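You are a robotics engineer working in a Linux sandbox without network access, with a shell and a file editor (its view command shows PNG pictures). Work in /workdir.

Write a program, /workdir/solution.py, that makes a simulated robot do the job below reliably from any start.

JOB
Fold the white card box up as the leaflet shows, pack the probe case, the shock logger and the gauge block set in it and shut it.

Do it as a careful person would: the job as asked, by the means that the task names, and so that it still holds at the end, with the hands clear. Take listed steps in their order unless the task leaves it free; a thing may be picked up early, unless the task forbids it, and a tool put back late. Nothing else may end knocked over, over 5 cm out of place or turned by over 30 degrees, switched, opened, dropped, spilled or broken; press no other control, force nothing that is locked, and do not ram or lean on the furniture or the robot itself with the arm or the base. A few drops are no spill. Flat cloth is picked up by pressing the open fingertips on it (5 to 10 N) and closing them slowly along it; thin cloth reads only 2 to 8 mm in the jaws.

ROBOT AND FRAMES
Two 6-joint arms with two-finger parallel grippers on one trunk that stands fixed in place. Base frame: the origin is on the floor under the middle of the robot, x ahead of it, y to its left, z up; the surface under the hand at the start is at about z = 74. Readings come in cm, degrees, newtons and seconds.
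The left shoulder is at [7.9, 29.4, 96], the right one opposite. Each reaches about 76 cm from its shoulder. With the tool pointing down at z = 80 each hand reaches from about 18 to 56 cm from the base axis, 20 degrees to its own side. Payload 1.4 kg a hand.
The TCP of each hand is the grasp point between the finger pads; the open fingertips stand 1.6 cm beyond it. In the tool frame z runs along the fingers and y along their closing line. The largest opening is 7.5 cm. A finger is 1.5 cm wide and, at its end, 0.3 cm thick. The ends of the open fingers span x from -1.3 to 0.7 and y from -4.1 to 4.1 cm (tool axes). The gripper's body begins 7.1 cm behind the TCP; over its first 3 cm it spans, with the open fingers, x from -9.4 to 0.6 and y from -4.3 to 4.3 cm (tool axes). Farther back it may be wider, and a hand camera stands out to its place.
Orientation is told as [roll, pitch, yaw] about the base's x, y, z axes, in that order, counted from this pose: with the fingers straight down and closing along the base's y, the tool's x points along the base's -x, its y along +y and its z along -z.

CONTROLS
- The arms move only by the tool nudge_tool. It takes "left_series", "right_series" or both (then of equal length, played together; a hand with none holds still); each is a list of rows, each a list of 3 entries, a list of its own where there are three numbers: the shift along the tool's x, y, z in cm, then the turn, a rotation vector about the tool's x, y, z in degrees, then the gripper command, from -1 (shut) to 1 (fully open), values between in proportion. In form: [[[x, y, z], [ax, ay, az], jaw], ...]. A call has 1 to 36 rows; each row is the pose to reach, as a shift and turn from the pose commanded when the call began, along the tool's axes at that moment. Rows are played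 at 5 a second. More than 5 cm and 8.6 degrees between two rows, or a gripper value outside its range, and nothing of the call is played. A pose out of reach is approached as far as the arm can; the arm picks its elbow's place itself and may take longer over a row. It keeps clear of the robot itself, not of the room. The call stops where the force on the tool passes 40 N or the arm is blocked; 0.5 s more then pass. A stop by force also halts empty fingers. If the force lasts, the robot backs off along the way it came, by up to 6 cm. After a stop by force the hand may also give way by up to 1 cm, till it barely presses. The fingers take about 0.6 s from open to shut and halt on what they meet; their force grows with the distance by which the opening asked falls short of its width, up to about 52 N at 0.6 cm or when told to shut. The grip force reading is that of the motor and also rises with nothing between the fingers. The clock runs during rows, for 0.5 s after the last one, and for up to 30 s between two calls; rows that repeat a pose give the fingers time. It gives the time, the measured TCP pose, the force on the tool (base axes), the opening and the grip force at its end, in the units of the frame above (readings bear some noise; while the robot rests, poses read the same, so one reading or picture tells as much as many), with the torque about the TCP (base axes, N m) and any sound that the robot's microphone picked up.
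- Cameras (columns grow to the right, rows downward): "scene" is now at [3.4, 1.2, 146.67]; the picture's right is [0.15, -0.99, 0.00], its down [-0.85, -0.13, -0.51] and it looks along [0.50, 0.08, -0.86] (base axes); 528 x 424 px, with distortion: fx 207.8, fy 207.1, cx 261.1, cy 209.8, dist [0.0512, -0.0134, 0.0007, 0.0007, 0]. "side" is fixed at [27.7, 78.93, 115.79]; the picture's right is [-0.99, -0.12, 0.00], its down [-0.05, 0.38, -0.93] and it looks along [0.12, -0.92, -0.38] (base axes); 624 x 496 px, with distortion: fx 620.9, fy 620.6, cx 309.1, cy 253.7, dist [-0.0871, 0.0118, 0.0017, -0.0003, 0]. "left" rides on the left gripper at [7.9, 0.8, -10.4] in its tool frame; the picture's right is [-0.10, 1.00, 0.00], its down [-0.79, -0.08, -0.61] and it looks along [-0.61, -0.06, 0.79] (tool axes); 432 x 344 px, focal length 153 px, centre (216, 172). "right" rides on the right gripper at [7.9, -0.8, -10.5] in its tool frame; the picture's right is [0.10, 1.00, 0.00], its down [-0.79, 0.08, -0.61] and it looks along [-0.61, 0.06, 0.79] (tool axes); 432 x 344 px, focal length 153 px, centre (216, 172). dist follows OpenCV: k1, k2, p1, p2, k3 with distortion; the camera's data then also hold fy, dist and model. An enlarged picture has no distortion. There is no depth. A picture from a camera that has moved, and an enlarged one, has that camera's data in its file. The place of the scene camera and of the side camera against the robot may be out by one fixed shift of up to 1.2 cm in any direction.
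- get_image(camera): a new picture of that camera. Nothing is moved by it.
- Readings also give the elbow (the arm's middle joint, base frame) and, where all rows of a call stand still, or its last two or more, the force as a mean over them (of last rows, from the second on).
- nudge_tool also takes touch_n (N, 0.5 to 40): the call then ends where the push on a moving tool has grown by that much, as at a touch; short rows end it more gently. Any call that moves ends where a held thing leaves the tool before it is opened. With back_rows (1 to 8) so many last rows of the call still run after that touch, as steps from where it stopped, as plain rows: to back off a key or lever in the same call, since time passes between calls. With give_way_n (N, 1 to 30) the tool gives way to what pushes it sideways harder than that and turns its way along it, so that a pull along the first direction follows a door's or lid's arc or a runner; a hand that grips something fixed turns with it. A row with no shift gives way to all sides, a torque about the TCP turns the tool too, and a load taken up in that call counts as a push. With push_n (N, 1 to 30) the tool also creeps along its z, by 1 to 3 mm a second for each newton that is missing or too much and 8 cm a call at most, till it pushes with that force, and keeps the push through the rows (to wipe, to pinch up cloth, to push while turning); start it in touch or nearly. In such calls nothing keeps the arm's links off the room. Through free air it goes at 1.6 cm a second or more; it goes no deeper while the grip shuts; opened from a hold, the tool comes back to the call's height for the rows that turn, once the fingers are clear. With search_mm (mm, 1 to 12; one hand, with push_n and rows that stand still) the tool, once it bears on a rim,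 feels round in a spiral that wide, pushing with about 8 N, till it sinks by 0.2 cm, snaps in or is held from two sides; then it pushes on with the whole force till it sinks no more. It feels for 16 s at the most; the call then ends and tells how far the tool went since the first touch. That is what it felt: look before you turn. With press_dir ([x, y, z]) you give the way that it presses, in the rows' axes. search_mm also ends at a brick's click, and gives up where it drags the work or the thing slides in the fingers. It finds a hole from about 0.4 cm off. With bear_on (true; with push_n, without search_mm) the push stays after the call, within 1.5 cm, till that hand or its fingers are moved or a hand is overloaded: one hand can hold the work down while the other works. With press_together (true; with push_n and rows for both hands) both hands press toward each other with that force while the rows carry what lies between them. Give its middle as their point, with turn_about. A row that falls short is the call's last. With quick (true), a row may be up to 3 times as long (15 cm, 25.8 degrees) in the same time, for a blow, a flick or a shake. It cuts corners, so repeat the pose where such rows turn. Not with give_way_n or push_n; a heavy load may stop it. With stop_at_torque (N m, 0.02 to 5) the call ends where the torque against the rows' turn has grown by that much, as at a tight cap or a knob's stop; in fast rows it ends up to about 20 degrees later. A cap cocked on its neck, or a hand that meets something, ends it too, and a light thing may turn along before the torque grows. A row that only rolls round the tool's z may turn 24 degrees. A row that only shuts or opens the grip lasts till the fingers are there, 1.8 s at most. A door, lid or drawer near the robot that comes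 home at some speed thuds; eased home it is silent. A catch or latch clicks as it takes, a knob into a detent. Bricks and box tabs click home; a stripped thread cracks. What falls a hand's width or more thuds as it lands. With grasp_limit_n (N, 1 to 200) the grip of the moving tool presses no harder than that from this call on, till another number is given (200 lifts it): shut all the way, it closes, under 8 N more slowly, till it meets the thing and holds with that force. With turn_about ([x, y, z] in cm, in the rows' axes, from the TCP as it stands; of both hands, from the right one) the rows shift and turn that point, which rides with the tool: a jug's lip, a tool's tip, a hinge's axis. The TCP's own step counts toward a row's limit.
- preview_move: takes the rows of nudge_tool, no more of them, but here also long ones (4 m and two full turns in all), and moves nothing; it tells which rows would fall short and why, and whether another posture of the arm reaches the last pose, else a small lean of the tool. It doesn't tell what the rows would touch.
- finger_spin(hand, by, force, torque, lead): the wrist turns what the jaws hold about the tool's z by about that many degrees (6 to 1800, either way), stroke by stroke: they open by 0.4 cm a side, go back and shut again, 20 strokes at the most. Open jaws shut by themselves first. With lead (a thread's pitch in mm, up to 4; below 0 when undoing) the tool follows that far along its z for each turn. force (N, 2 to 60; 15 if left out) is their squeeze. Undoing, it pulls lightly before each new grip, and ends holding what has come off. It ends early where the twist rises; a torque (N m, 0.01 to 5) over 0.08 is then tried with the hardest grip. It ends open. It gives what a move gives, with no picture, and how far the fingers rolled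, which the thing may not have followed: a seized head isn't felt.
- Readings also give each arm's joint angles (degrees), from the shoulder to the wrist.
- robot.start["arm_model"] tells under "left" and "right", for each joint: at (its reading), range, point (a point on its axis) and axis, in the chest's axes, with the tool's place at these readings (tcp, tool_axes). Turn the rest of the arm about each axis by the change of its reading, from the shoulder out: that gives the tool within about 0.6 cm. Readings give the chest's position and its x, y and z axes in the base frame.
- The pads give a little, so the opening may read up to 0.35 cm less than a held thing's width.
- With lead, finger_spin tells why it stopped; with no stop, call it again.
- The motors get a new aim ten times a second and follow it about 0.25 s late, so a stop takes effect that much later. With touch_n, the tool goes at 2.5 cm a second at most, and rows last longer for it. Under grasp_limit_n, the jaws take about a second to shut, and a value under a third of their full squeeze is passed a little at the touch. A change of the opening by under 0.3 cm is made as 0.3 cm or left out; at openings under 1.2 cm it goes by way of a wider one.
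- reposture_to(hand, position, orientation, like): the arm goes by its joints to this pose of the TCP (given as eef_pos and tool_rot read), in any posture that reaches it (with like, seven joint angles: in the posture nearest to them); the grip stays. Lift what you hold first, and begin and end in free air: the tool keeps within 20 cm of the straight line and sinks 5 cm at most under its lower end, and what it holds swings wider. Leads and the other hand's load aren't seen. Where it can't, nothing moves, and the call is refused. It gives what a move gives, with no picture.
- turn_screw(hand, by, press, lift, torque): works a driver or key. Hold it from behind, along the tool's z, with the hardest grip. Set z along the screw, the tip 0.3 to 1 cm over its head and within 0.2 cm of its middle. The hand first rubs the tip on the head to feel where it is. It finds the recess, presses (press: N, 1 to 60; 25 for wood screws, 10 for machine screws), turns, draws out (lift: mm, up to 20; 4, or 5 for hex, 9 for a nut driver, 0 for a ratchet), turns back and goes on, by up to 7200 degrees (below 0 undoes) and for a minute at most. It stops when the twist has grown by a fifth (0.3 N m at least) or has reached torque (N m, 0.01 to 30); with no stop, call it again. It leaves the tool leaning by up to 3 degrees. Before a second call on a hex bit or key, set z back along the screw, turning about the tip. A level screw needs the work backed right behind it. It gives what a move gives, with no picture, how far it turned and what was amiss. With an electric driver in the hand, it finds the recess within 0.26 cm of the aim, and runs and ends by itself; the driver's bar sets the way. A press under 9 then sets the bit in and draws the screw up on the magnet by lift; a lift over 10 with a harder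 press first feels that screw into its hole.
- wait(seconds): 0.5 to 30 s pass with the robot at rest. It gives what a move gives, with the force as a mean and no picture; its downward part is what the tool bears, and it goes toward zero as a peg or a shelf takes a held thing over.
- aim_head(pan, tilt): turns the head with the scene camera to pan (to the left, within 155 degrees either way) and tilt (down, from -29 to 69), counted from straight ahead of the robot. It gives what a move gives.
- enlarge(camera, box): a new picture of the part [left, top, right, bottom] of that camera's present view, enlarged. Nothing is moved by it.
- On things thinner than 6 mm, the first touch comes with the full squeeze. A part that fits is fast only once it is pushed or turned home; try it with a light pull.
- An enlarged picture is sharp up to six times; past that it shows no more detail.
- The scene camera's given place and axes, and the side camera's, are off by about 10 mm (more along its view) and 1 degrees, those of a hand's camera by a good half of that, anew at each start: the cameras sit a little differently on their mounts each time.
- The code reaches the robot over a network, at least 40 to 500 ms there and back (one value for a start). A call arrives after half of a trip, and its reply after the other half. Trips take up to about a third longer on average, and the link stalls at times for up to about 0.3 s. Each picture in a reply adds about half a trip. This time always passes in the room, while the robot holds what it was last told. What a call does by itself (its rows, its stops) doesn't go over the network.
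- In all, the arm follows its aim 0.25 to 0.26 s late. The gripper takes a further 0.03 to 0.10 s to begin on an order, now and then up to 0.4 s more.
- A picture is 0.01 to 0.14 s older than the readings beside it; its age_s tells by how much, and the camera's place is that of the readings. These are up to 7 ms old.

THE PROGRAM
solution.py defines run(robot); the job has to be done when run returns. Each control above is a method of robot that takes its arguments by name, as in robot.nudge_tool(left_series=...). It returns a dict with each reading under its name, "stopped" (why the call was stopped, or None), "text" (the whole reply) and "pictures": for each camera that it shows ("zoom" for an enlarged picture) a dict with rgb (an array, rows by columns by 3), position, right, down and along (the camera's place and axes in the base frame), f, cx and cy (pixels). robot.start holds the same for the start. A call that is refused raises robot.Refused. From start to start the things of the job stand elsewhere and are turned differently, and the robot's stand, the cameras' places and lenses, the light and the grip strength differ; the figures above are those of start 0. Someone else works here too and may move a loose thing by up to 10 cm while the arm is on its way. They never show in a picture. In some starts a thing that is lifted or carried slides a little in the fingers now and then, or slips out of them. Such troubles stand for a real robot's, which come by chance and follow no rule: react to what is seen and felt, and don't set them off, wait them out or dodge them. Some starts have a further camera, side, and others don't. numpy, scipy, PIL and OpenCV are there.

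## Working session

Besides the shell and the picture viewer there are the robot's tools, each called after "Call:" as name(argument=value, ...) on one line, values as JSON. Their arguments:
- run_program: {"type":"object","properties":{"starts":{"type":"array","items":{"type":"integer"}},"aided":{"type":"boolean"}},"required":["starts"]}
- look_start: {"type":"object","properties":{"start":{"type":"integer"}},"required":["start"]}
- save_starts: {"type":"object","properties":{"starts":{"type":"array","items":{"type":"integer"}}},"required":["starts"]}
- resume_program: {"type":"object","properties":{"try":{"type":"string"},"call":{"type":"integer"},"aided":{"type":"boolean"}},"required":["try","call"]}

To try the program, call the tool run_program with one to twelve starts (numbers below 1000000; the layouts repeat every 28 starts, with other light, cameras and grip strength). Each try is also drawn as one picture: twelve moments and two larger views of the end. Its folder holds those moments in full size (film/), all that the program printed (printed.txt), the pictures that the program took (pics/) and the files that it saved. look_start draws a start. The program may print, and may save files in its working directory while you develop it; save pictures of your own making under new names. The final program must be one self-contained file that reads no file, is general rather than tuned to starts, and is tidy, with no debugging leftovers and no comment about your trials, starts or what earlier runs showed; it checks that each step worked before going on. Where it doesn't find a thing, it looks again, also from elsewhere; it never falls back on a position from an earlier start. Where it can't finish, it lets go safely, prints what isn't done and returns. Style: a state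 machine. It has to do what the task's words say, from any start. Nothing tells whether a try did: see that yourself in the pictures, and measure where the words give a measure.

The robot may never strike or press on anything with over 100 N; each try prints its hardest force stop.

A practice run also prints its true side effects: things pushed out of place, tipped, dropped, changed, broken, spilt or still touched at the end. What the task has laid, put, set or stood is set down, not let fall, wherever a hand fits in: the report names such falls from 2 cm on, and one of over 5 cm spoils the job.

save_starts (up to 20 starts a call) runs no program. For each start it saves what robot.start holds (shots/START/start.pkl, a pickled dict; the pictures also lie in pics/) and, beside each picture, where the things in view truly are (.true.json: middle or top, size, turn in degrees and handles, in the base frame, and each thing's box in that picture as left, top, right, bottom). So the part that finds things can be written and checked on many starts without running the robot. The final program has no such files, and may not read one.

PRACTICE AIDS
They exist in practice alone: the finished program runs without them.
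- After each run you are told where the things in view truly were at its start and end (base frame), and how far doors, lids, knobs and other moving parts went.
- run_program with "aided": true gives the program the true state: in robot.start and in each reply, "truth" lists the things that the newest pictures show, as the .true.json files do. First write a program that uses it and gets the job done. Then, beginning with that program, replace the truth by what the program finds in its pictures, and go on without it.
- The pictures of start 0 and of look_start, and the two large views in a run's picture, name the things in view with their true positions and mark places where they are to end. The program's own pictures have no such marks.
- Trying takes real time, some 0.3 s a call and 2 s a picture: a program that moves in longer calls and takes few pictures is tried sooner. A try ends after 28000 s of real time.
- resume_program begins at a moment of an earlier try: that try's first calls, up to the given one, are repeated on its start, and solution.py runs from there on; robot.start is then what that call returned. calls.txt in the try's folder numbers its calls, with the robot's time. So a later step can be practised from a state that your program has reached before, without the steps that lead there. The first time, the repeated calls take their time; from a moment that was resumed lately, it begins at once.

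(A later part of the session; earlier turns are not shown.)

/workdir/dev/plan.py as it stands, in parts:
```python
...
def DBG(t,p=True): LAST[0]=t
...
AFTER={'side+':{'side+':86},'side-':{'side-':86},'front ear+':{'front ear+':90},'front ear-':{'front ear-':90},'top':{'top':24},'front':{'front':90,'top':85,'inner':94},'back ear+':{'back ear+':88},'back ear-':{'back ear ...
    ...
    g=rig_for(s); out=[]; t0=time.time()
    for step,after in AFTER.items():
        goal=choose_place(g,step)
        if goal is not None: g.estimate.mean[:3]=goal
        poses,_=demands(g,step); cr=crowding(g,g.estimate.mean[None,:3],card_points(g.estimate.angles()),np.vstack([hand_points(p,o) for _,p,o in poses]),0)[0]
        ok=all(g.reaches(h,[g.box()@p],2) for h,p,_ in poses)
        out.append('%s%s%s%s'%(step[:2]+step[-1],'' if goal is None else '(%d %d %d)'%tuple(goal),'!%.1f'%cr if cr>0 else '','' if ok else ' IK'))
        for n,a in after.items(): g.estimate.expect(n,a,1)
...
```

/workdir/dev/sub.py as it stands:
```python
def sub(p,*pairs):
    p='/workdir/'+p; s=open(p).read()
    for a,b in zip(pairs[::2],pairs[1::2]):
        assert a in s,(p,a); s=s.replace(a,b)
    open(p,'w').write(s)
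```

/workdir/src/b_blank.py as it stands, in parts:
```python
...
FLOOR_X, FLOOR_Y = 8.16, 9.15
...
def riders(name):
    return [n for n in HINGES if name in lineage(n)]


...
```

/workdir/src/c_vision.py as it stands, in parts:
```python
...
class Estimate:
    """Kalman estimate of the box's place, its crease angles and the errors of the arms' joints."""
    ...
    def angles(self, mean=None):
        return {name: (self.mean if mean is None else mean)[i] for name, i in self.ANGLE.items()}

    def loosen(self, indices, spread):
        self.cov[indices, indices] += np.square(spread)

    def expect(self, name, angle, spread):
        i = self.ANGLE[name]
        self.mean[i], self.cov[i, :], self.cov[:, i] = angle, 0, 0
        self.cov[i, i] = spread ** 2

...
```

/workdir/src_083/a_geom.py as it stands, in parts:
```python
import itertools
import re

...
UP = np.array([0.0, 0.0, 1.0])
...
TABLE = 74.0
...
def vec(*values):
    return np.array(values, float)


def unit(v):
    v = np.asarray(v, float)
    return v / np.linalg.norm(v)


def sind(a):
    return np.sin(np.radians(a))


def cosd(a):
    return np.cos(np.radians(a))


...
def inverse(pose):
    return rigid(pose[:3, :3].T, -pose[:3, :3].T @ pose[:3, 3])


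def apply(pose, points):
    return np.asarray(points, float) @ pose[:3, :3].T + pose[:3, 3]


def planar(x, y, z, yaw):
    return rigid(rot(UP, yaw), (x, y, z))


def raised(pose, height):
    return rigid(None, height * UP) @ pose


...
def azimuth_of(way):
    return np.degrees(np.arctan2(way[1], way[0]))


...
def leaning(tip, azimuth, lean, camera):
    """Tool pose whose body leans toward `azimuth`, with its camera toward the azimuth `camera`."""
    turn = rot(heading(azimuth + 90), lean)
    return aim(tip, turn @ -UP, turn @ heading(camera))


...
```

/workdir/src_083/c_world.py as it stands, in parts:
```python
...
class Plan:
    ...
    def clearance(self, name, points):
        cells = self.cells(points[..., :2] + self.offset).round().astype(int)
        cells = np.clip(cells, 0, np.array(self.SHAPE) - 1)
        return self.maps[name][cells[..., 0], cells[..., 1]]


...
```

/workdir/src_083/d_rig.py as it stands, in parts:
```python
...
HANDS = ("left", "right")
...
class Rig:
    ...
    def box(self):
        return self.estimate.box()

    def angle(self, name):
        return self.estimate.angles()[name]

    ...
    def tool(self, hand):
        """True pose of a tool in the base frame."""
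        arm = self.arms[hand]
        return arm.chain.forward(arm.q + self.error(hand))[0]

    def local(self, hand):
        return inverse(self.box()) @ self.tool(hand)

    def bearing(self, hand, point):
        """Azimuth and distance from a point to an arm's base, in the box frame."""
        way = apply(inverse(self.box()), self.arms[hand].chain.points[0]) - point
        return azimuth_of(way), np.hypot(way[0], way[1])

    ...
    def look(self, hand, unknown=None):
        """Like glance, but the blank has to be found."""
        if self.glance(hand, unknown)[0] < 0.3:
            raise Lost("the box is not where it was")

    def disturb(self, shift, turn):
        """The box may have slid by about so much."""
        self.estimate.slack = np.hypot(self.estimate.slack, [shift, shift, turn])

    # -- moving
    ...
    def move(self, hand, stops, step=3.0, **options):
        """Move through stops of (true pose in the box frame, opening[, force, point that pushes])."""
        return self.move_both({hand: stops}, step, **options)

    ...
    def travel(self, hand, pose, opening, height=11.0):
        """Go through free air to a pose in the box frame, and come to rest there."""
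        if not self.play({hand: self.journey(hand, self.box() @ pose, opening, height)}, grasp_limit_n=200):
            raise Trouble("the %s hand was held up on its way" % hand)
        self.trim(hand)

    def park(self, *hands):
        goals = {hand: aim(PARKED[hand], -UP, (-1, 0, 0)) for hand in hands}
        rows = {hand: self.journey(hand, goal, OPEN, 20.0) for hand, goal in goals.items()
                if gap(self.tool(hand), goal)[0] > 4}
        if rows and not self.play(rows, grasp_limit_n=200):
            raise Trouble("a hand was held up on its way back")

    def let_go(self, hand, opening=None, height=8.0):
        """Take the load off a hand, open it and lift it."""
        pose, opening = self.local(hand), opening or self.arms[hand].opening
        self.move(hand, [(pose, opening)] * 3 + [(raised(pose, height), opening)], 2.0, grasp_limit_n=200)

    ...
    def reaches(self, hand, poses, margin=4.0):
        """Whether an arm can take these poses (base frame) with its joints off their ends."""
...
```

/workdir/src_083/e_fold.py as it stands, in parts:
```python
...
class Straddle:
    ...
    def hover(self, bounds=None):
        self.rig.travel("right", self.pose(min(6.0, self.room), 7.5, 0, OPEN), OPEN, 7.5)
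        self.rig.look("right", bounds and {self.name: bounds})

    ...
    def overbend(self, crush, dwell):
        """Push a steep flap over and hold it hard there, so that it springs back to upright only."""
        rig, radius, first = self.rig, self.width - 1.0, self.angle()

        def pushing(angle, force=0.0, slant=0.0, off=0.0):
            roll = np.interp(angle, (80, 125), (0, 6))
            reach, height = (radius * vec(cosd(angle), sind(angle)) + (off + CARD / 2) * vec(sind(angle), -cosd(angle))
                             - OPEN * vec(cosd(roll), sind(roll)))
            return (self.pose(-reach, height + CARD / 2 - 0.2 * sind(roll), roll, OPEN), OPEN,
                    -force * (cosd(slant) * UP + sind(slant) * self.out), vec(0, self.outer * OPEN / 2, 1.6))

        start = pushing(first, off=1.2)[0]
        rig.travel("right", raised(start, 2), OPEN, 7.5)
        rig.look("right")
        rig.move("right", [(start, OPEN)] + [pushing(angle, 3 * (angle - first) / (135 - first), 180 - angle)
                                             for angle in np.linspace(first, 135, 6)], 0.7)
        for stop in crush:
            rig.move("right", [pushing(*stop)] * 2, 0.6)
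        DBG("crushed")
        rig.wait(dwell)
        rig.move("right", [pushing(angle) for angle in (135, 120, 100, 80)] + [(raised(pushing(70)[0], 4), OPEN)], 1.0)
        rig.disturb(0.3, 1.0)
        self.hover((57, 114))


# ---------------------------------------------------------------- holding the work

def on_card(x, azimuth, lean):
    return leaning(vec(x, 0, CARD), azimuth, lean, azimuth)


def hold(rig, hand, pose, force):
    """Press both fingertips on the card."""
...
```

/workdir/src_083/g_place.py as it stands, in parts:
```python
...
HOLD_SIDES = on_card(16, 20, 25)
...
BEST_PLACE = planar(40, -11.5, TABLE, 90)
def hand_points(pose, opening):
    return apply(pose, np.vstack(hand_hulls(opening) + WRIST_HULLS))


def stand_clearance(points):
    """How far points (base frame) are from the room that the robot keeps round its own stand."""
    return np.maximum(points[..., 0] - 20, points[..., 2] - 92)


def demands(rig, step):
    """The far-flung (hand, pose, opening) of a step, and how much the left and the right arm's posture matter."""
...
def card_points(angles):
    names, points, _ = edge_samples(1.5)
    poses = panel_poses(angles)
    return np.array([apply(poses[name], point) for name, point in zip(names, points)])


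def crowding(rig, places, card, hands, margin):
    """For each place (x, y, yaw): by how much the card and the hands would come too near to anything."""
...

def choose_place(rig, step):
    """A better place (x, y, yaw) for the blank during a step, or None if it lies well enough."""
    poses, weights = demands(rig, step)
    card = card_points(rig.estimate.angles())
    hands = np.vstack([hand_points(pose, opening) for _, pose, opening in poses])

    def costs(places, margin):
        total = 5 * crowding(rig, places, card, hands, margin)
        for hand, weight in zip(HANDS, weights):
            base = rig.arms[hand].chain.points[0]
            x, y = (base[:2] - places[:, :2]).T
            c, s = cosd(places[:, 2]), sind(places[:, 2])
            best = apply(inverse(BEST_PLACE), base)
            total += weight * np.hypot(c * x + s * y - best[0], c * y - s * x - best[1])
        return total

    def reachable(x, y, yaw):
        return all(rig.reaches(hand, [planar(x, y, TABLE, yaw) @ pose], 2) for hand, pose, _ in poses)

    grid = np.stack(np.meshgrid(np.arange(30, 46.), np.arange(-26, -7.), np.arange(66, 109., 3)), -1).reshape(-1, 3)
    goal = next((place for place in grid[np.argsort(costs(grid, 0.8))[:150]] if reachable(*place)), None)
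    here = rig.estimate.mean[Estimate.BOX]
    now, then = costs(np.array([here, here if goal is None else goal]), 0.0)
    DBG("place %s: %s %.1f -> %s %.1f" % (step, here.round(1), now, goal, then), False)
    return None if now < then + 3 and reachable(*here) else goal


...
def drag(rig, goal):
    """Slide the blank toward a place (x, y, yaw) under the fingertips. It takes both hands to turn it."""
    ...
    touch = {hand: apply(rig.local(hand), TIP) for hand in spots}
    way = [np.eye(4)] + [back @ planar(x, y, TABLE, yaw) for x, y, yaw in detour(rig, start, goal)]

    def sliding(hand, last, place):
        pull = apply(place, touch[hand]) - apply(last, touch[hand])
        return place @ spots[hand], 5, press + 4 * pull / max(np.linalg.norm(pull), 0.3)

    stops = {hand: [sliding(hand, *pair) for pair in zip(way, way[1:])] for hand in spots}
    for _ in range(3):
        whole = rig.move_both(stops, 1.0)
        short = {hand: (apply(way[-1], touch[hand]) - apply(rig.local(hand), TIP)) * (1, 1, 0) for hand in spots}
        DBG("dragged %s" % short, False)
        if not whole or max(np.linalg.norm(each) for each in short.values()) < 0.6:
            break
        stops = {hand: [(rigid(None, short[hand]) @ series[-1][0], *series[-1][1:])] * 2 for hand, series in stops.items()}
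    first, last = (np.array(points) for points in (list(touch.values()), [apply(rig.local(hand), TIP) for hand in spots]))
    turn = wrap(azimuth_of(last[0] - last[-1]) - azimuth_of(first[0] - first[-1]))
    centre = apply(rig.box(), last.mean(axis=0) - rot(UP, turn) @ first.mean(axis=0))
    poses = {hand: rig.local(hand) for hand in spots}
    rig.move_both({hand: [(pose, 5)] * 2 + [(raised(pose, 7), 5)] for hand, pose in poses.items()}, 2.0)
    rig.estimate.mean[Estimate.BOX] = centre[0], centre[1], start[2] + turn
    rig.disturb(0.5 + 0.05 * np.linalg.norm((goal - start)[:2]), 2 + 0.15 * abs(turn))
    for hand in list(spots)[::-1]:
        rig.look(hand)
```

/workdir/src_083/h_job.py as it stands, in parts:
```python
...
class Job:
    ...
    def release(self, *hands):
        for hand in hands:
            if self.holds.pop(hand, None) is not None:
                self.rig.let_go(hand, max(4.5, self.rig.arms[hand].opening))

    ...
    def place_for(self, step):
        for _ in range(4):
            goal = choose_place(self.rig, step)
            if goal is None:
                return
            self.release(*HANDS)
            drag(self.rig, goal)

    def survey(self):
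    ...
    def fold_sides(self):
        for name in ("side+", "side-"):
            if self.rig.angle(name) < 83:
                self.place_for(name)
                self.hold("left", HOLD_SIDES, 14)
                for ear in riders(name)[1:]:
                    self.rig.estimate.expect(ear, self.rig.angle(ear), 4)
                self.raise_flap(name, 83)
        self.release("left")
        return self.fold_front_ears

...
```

```bash
cd /workdir; python3 - <<'E'
exec(open('/workdir/dev/sub.py').read())
s=open('src/g_place.py').read()
i=s.index('def choose_place(')
s=s[:i]+'''def standing_sides(rig):
    return [s for s, name in ((1, "side+"), (-1, "side-")) if rig.angle(name) > 70]


def choose_place(rig, step):
    """A better place (x, y, yaw) for the blank during a step, or None if it lies well enough; and its cost."""
    poses, weights = demands(rig, step)
    card = card_points(rig.estimate.angles())
    hands = np.vstack([hand_points(pose, opening) for _, pose, opening in poses])
    here = rig.estimate.mean[Estimate.BOX]
    yaws, care = (np.arange(66, 109., 3), 1.0) if standing_sides(rig) else (here[2:], 0.5)

    def costs(places, margin):
        total = 5 * crowding(rig, places, card, hands, margin)
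        for hand, weight in zip(HANDS, weights):
            base = rig.arms[hand].chain.points[0]
            x, y = (base[:2] - places[:, :2]).T
            c, s = cosd(places[:, 2]), sind(places[:, 2])
            best = apply(inverse(BEST_PLACE), base)
            total += care * weight * np.hypot(c * x + s * y - best[0], c * y - s * x - best[1])
        return total

    def reachable(x, y, yaw):
        return all(rig.reaches(hand, [planar(x, y, TABLE, yaw) @ pose], 2) for hand, pose, _ in poses)

    grid = np.stack(np.meshgrid(np.arange(30, 48.), np.arange(-26, -5.), yaws), -1).reshape(-1, 3)
    goal = next((place for place in grid[np.argsort(costs(grid, 0.8))[:150]] if reachable(*place)), None)
    now, then = costs(np.array([here, here if goal is None else goal]), 0.0)
    now += 0 if reachable(*here) else 100
    DBG("place %s: %s %.1f -> %s %.1f" % (step, here.round(1), now, goal, then), False)
    return (None, now) if goal is None or now < then + 3 else (goal, then + 3)


def detour(rig, start, goal):
    """Places along a way from one place to another that keeps clear of the tray and the leaflet."""
    card, shares = card_points(rig.estimate.angles()), np.linspace(0, 1, 9)[1:, None]
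    ways = [start + shares * (goal - start) + np.sin(np.pi * shares) * vec(x, y, 0)
            for x in range(-6, 7, 2) for y in range(-6, 7, 2)]
    return min(ways, key=lambda way: crowding(rig, way, card, np.zeros((0, 3)), 0.5).sum()
               + 0.15 * np.linalg.norm(way[3, :2] - (start + goal)[:2] / 2))


def handle(rig, places):
    """A pose for the right hand, on a standing side or else on the flat card, that it can keep through some places."""
    poses = [leaning(vec(0, s * FLOOR_Y, 2.2), 180, lean, 180) for s in standing_sides(rig) for lean in (0, 15, 30)]
    poses = poses or [on_card(x, rig.bearing("right", vec(x, 0, 0))[0] + turn, lean)
                      for x in (-1, -21) for turn in (0, 40, -40, 80, -80) for lean in (15, 33)]

    def lack(pose):
        taken = [place @ raised(pose, lift) for place in places for lift in (6, 0)]
        points = np.vstack([hand_points(each, 4.5) for each in taken])
        room = min(stand_clearance(points).min(), (rig.plan.clearance("tall", points) + 0.45 * (points[:, 2] - TABLE)).min())
        return max(-room, 0) + 100 * (not rig.reaches("right", taken, 1))

    return min(poses, key=lack)


def slide(rig, goal):
    """Slide the blank to a place (x, y, yaw): held by a side, or under the fingertips while it is flat."""
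    start, back = rig.estimate.mean[Estimate.BOX].copy(), inverse(rig.box())
    way = [planar(x, y, TABLE, yaw) for x, y, yaw in (start, *detour(rig, start, goal))]
    pose = handle(rig, way[::4])
    opening, press, lift = (0, 0, 0.3) if standing_sides(rig) else (4.5, 10, 0)
    rig.travel("right", raised(pose, 6), 4.5)
    rig.look("right")
    rig.move("right", [(raised(pose, 1), 4.5), (pose, 4.5)] + [(pose, opening, -press * UP)] * 4, 1.2)
    held = rig.local("right")
    poses = [back @ place @ raised(pose, lift) for place in way]
    rig.move("right", [(b, opening, press * (0.6 * unit((b - a)[:3, 3] + 1e-3) - UP)) for a, b in zip(poses, poses[1:])], 1.0)
    moved = rig.tool("right") @ inverse(held)
    rig.let_go("right", 4.5, 6)
    rig.estimate.mean[Estimate.BOX] = moved[0, 3], moved[1, 3], azimuth_of(moved[:3, 0])
    rig.disturb(0.5 + 0.05 * np.linalg.norm((goal - start)[:2]), 2 + 0.1 * abs(goal[2] - start[2]))
    rig.look("right")
'''
open('src/g_place.py','w').write(s)
sub('src/a_geom.py','import itertools\n','')
sub('src/h_job.py','''        for _ in range(4):
            goal = choose_place(self.rig, step)
            if goal is None:
                return
            self.release(*HANDS)
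            drag(self.rig, goal)
''','''        for _ in range(3):
            goal = choose_place(self.rig, step)[0]
            if goal is None:
                return
            self.release(*HANDS)
            self.rig.park("left")
            slide(self.rig, goal)
''','''        for name in ("side+", "side-"):
            if self.rig.angle(name) < 83:
                self.place_for(name)
                self.hold("left", HOLD_SIDES, 14)
                for ear in riders(name)[1:]:
                    self.rig.estimate.expect(ear, self.rig.angle(ear), 4)
''','''        for name in sorted(("side+", "side-"), key=lambda side: choose_place(self.rig, side)[1] + 2 * (side == "side-")):
            if self.rig.angle(name) < 83:
                self.place_for(name)
                self.hold("left", HOLD_SIDES, 14)
''')
sub('src/e_fold.py','''        rig.disturb(0.3, 1.0)
        self.hover((57, 114))
''','''        rig.disturb(0.3, 1.0)
        for ear in riders(self.name)[1:]:
            rig.estimate.expect(ear, -18, 8)
        self.hover((57, 114))
''')
sub('src/d_rig.py','''        """The box may have slid by about so much."""
        self.estimate.slack = np.hypot(self.estimate.slack, [shift, shift, turn])
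''','''        """The box may have slid by about so much, and what stands of it may have given a little."""
        self.estimate.slack = np.hypot(self.estimate.slack, [shift, shift, turn])
        self.estimate.loosen([i for name, i in Estimate.ANGLE.items() if abs(self.angle(name)) > 5], 1.5)
''')
sub('dev/plan.py','''    for step,after in AFTER.items():
        goal=choose_place(g,step)
''','''    order=sorted(('side+','side-'),key=lambda n:choose_place(g,n)[1]+2*(n=='side-'))+list(AFTER)[2:]
    for step in order:
        after=AFTER[step]; goal=choose_place(g,step)[0]; hh=''
        if goal is not None:
            st=g.estimate.mean[:3].copy(); dw=detour(g,st,goal); way=[planar(x,y,74,w) for x,y,w in (st,*dw)][::4]; p=handle(g,way)
            tk=[w@raised(p,l) for w in way for l in (6,0)]; pts=np.vstack([hand_points(e,4.5) for e in tk])
            hh=('' if g.reaches('right',tk,1) else ' H-IK')+(' H-stand%.1f'%stand_clearance(pts).min() if stand_clearance(pts).min()<0 else ''); c=crowding(g,dw,card_points(g.estimate.angles()),np.zeros((0,3)),0).max(); hh+=' way%.1f'%c if c>0.3 else ''
''',"""'' if ok else ' IK'))""","""('' if ok else ' IK')+hh))""")
E
export OMP_NUM_THREADS=1 OPENBLAS_NUM_THREADS=1; (python3 dev/plan.py $(seq 0 13) > /tmp/o1 &  python3 dev/plan.py $(seq 14 27) > /tmp/o2; wait); cat /tmp/o1 /tmp/o2 | sed 's/ fr+ fr- top frt ba+ ba- wi+ wi- flp lid/ .../; s/ ba+ ba- wi+ wi- flp lid/ ../'
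```

```text
0 si+ si- fr+!0.2 fr- top frt ba+(41 -15 87) ba- wi+ wi- flp lid(40 -11 90) 4s
1 si-!0.2 si+(40 -12 90) fr+ fr- top frt ba+ ba-(37 -11 90) wi+ wi- flp lid(40 -11 90) 4s
2 si+ si-(40 -19 81) fr+ fr-(34 -19 81) top frt(38 -20 84) ba+(42 -20 78) ba-(38 -13 87) wi+ wi-!0.2 flp lid(40 -11 90) 4s
3 si+ si-(40 -13 87) fr+ fr- top(40 -14 87) frt(38 -15 87) ba+(41 -11 90) ba-!0.4 wi+ wi- flp lid 4s
4 si+(38 -6 69) si-(37 -11 90) fr+(39 -15 84) fr- top frt(38 -13 87) ba+(41 -18 81) ba-(36 -15 84) wi+(38 -13 87) wi-!0.2 flp lid(40 -11 90) 5s
5 si+ si-(40 -14 87) fr+ fr- top frt(38 -15 87) ba+(41 -11 90) ba- wi+ wi- flp lid 4s
6 si- si+(41 -16 84) fr+ fr-(36 -16 84) top frt(38 -18 84) ba+(41 -11 90) ba- wi+ wi- flp lid 4s
7 si+(43 -9 105) way0.8 si-(39 -11 90) fr+!0.3 fr- top frt ba+!0.8 ba- wi+ wi- flp lid 4s
8 si+(41 -22 79) si- fr+(40 -21 87) fr-(40 -21 90) top frt(39 -17 90) ba+(41 -11 90) ba- wi+ wi- flp lid 5s
9 si+ si-(40 -11 90) ... 4s
10 si+ si-(38 -13 87) fr+(40 -11 90) fr- top frt .. 4s
11 si- si+(41 -19 81) fr+ fr-(31 -18 78) top(43 -19 78) frt(38 -20 81) ba+(41 -13 87) ba- wi+ wi- flp lid(40 -11 90) 4s
12 si+(41 -23 75) way1.5 si-(38 -9 93) H-stand-0.5 way0.8 fr+(40 -11 90) fr- top frt .. 4s
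13 si+ si-(39 -12 90) fr+!0.3 fr- top frt(38 -14 87) ba+(41 -11 90) ba- wi+ wi- flp lid 4s
14 si- si+(41 -16 84) fr+ fr-(36 -16 84) top frt(38 -18 84) ba+(41 -11 90) ba- wi+ wi-!0.2 flp lid 5s
15 si+ si-(40 -11 90) ... 4s
16 si- si+(39 -17 81) fr+ fr-(36 -16 84) top frt(38 -18 84) ba+(41 -11 81) ba-(38 -13 87) wi+ wi- flp lid(40 -11 90) 4s
17 si+ si- fr+(41 -19 87) fr-(37 -20 84) top frt ba+(41 -11 90) ba- wi+ wi- flp lid 4s
18 si+ si-(40 -11 90) ... 4s
19 si-(36 -26 108)!0.2 si+(42 -17 81) fr+ fr-(36 -18 84) top frt(38 -19 84) ba+(41 -11 90) ba-!0.2 wi+ wi- flp lid 4s
20 si+ si-(40 -11 90) ... 4s
21 si- si+(41 -16 84) fr+ fr-(36 -16 84) top frt(38 -17 84) ba+(41 -15 84) ba- wi+ wi- flp lid(40 -11 90) 4s
22 si+ si-(42 -16 84) fr+ fr-(36 -17 84) top frt!0.7 ba+(41 -11 90) ba- wi+ wi- flp lid 6s
23 si+(39 -23 60) si-(40 -16 84) fr+ fr-(36 -16 84) top frt!0.7 ba+(41 -11 90) ba- wi+ wi- flp lid 6s
24 si- si+(39 -13 75) fr+(38 -15 78) fr-(36 -15 84) top frt!0.7 ba+(39 -12 81)!1.0 ba-(36 -21 78) wi+(37 -13 87)!0.7 wi-(36 -16 84) flp!0.3 lid(38 -12 93)!1.9 way1.9 4s
25 si+(39 -26 71) si-(40 -11 90) ... 4s
26 si+(42 -11 103) si-(40 -11 90) ... 5s
27 si-!0.0 si+(40 -15 87) fr+ fr- top frt(40 -12 90) .. 11s
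```

```bash
cd /workdir; sed -n '/^38 #22/,/^157/p' runs/083_start16/log.txt | cut -c1-120; cat runs/083_start16/printed.txt | tail -3; grep -il "moved\|slip" runs/*/printed.txt | head
```

```text
38 #22 look r m0.96/124 box 37.5 -19.2 y87 t0 (+0.2 +0.7 +0)| 
38 #22 place side+: [ 37.7 -18.5  87.3] 5.5 -> [ 39. -17.  81.] 3.5
41 #24 look l m0.97/228 box 37.5 -19.2 y87 t0 (+0.2 +0.7 +0)| 
43 #26 look l m0.96/171 box 37.5 -19.2 y87 t0 (+0.2 +0.7 +0)| 
52 #29 look r m0.97/170 box 37.5 -19.2 y87 t0 (-0.0 +0.5 +0)| 
54 #31 look r m0.93/106 box 37.5 -19.2 y87 t0 (-0.0 +0.5 +0)| 
68 #36 look r m0.96/164 box 37.5 -19.2 y87 t0 (-0.1 +0.4 +0)| s+=14(7)
70 #38 look r m0.94/115 box 37.5 -19.2 y87 t0 (-0.1 +0.4 +0)| s+=14
   >> #40 stopped in row 9 (right hand): the force on the tool passed its limit at 40 N (the readings are from after the
85 #44 look r m0.94/153 box 37.6 -19.3 y87 t0 (-0.1 +0.4 +0)| s+=30
88 #46 look r m0.89/112 box 37.6 -19.3 y87 t0 (-0.1 +0.5 +0)| s+=30
   >> #49 stopped in row 1 (right hand): the held thing left the tool; the commanded pose is now the measured one
106 #53 look r m0.97/157 box 37.5 -19.4 y87 t0 (-0.1 +0.5 +0)| s+=15(18)
109 #55 look r m0.94/118 box 37.5 -19.4 y87 t0 (-0.1 +0.5 +0)| s+=15
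123 #60 look r m0.96/164 box 37.5 -19.4 y87 t0 (-0.2 +0.4 +0)| s+=25
126 #62 look r m0.88/122 box 37.5 -19.4 y87 t0 (-0.2 +0.4 +0)| s+=25
   >> #65 stopped in row 2 (right hand): the held thing left the tool; the commanded pose is now the measured one
145 #69 look r m0.94/120 box 35.1 -19.6 y85 t0 (-0.1 +0.5 +0)| s+=71
147 #71 look r m0.91/116 box 35.1 -19.6 y85 t0 (-0.2 +0.5 +0)| s+=71
157 #77 crushed: l [18.3 -4.5  0. ] [16.  1.  0.] w6.0 g0 F[ 1  0 15] r [-2.3  6.2  2.4] [-2.3 -1.2  1.6] w7.5 g0 F[-1  
Not done from this step on: roll inner wall (the inner wall does not go over).
runs/012_start0/printed.txt
```

```bash
cd /workdir; ls; ls src dev; wc src/*
```

```text
__pycache__
dev
pics
runs
shots
solution.py
src
src_080
src_083
start0
dev:
base0.py
build.sh
ev.py
l2.sh
last.sh
lg.sh
lib.py
lk.py
ll.sh
mont.py
off.py
old_break.py
ov.py
ov2.py
plan.py
resid.py
sub.py
sv.py
vis.py
vtest.py
x.py
x_old.py

src:
a_geom.py
b_blank.py
c_vision.py
c_world.py
d_rig.py
e_fold.py
f_lid.py
g_place.py
h_job.py
  163   602  4917 src/a_geom.py
  150   869  6789 src/b_blank.py
  320  1941 16090 src/c_vision.py
  147   911  7851 src/c_world.py
  269  1465 13033 src/d_rig.py
  299  1889 14447 src/e_fold.py
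  147   919  6817 src/f_lid.py
  139   971  7080 src/g_place.py
  268   941  9918 src/h_job.py
 1902 10508 86942 total
```

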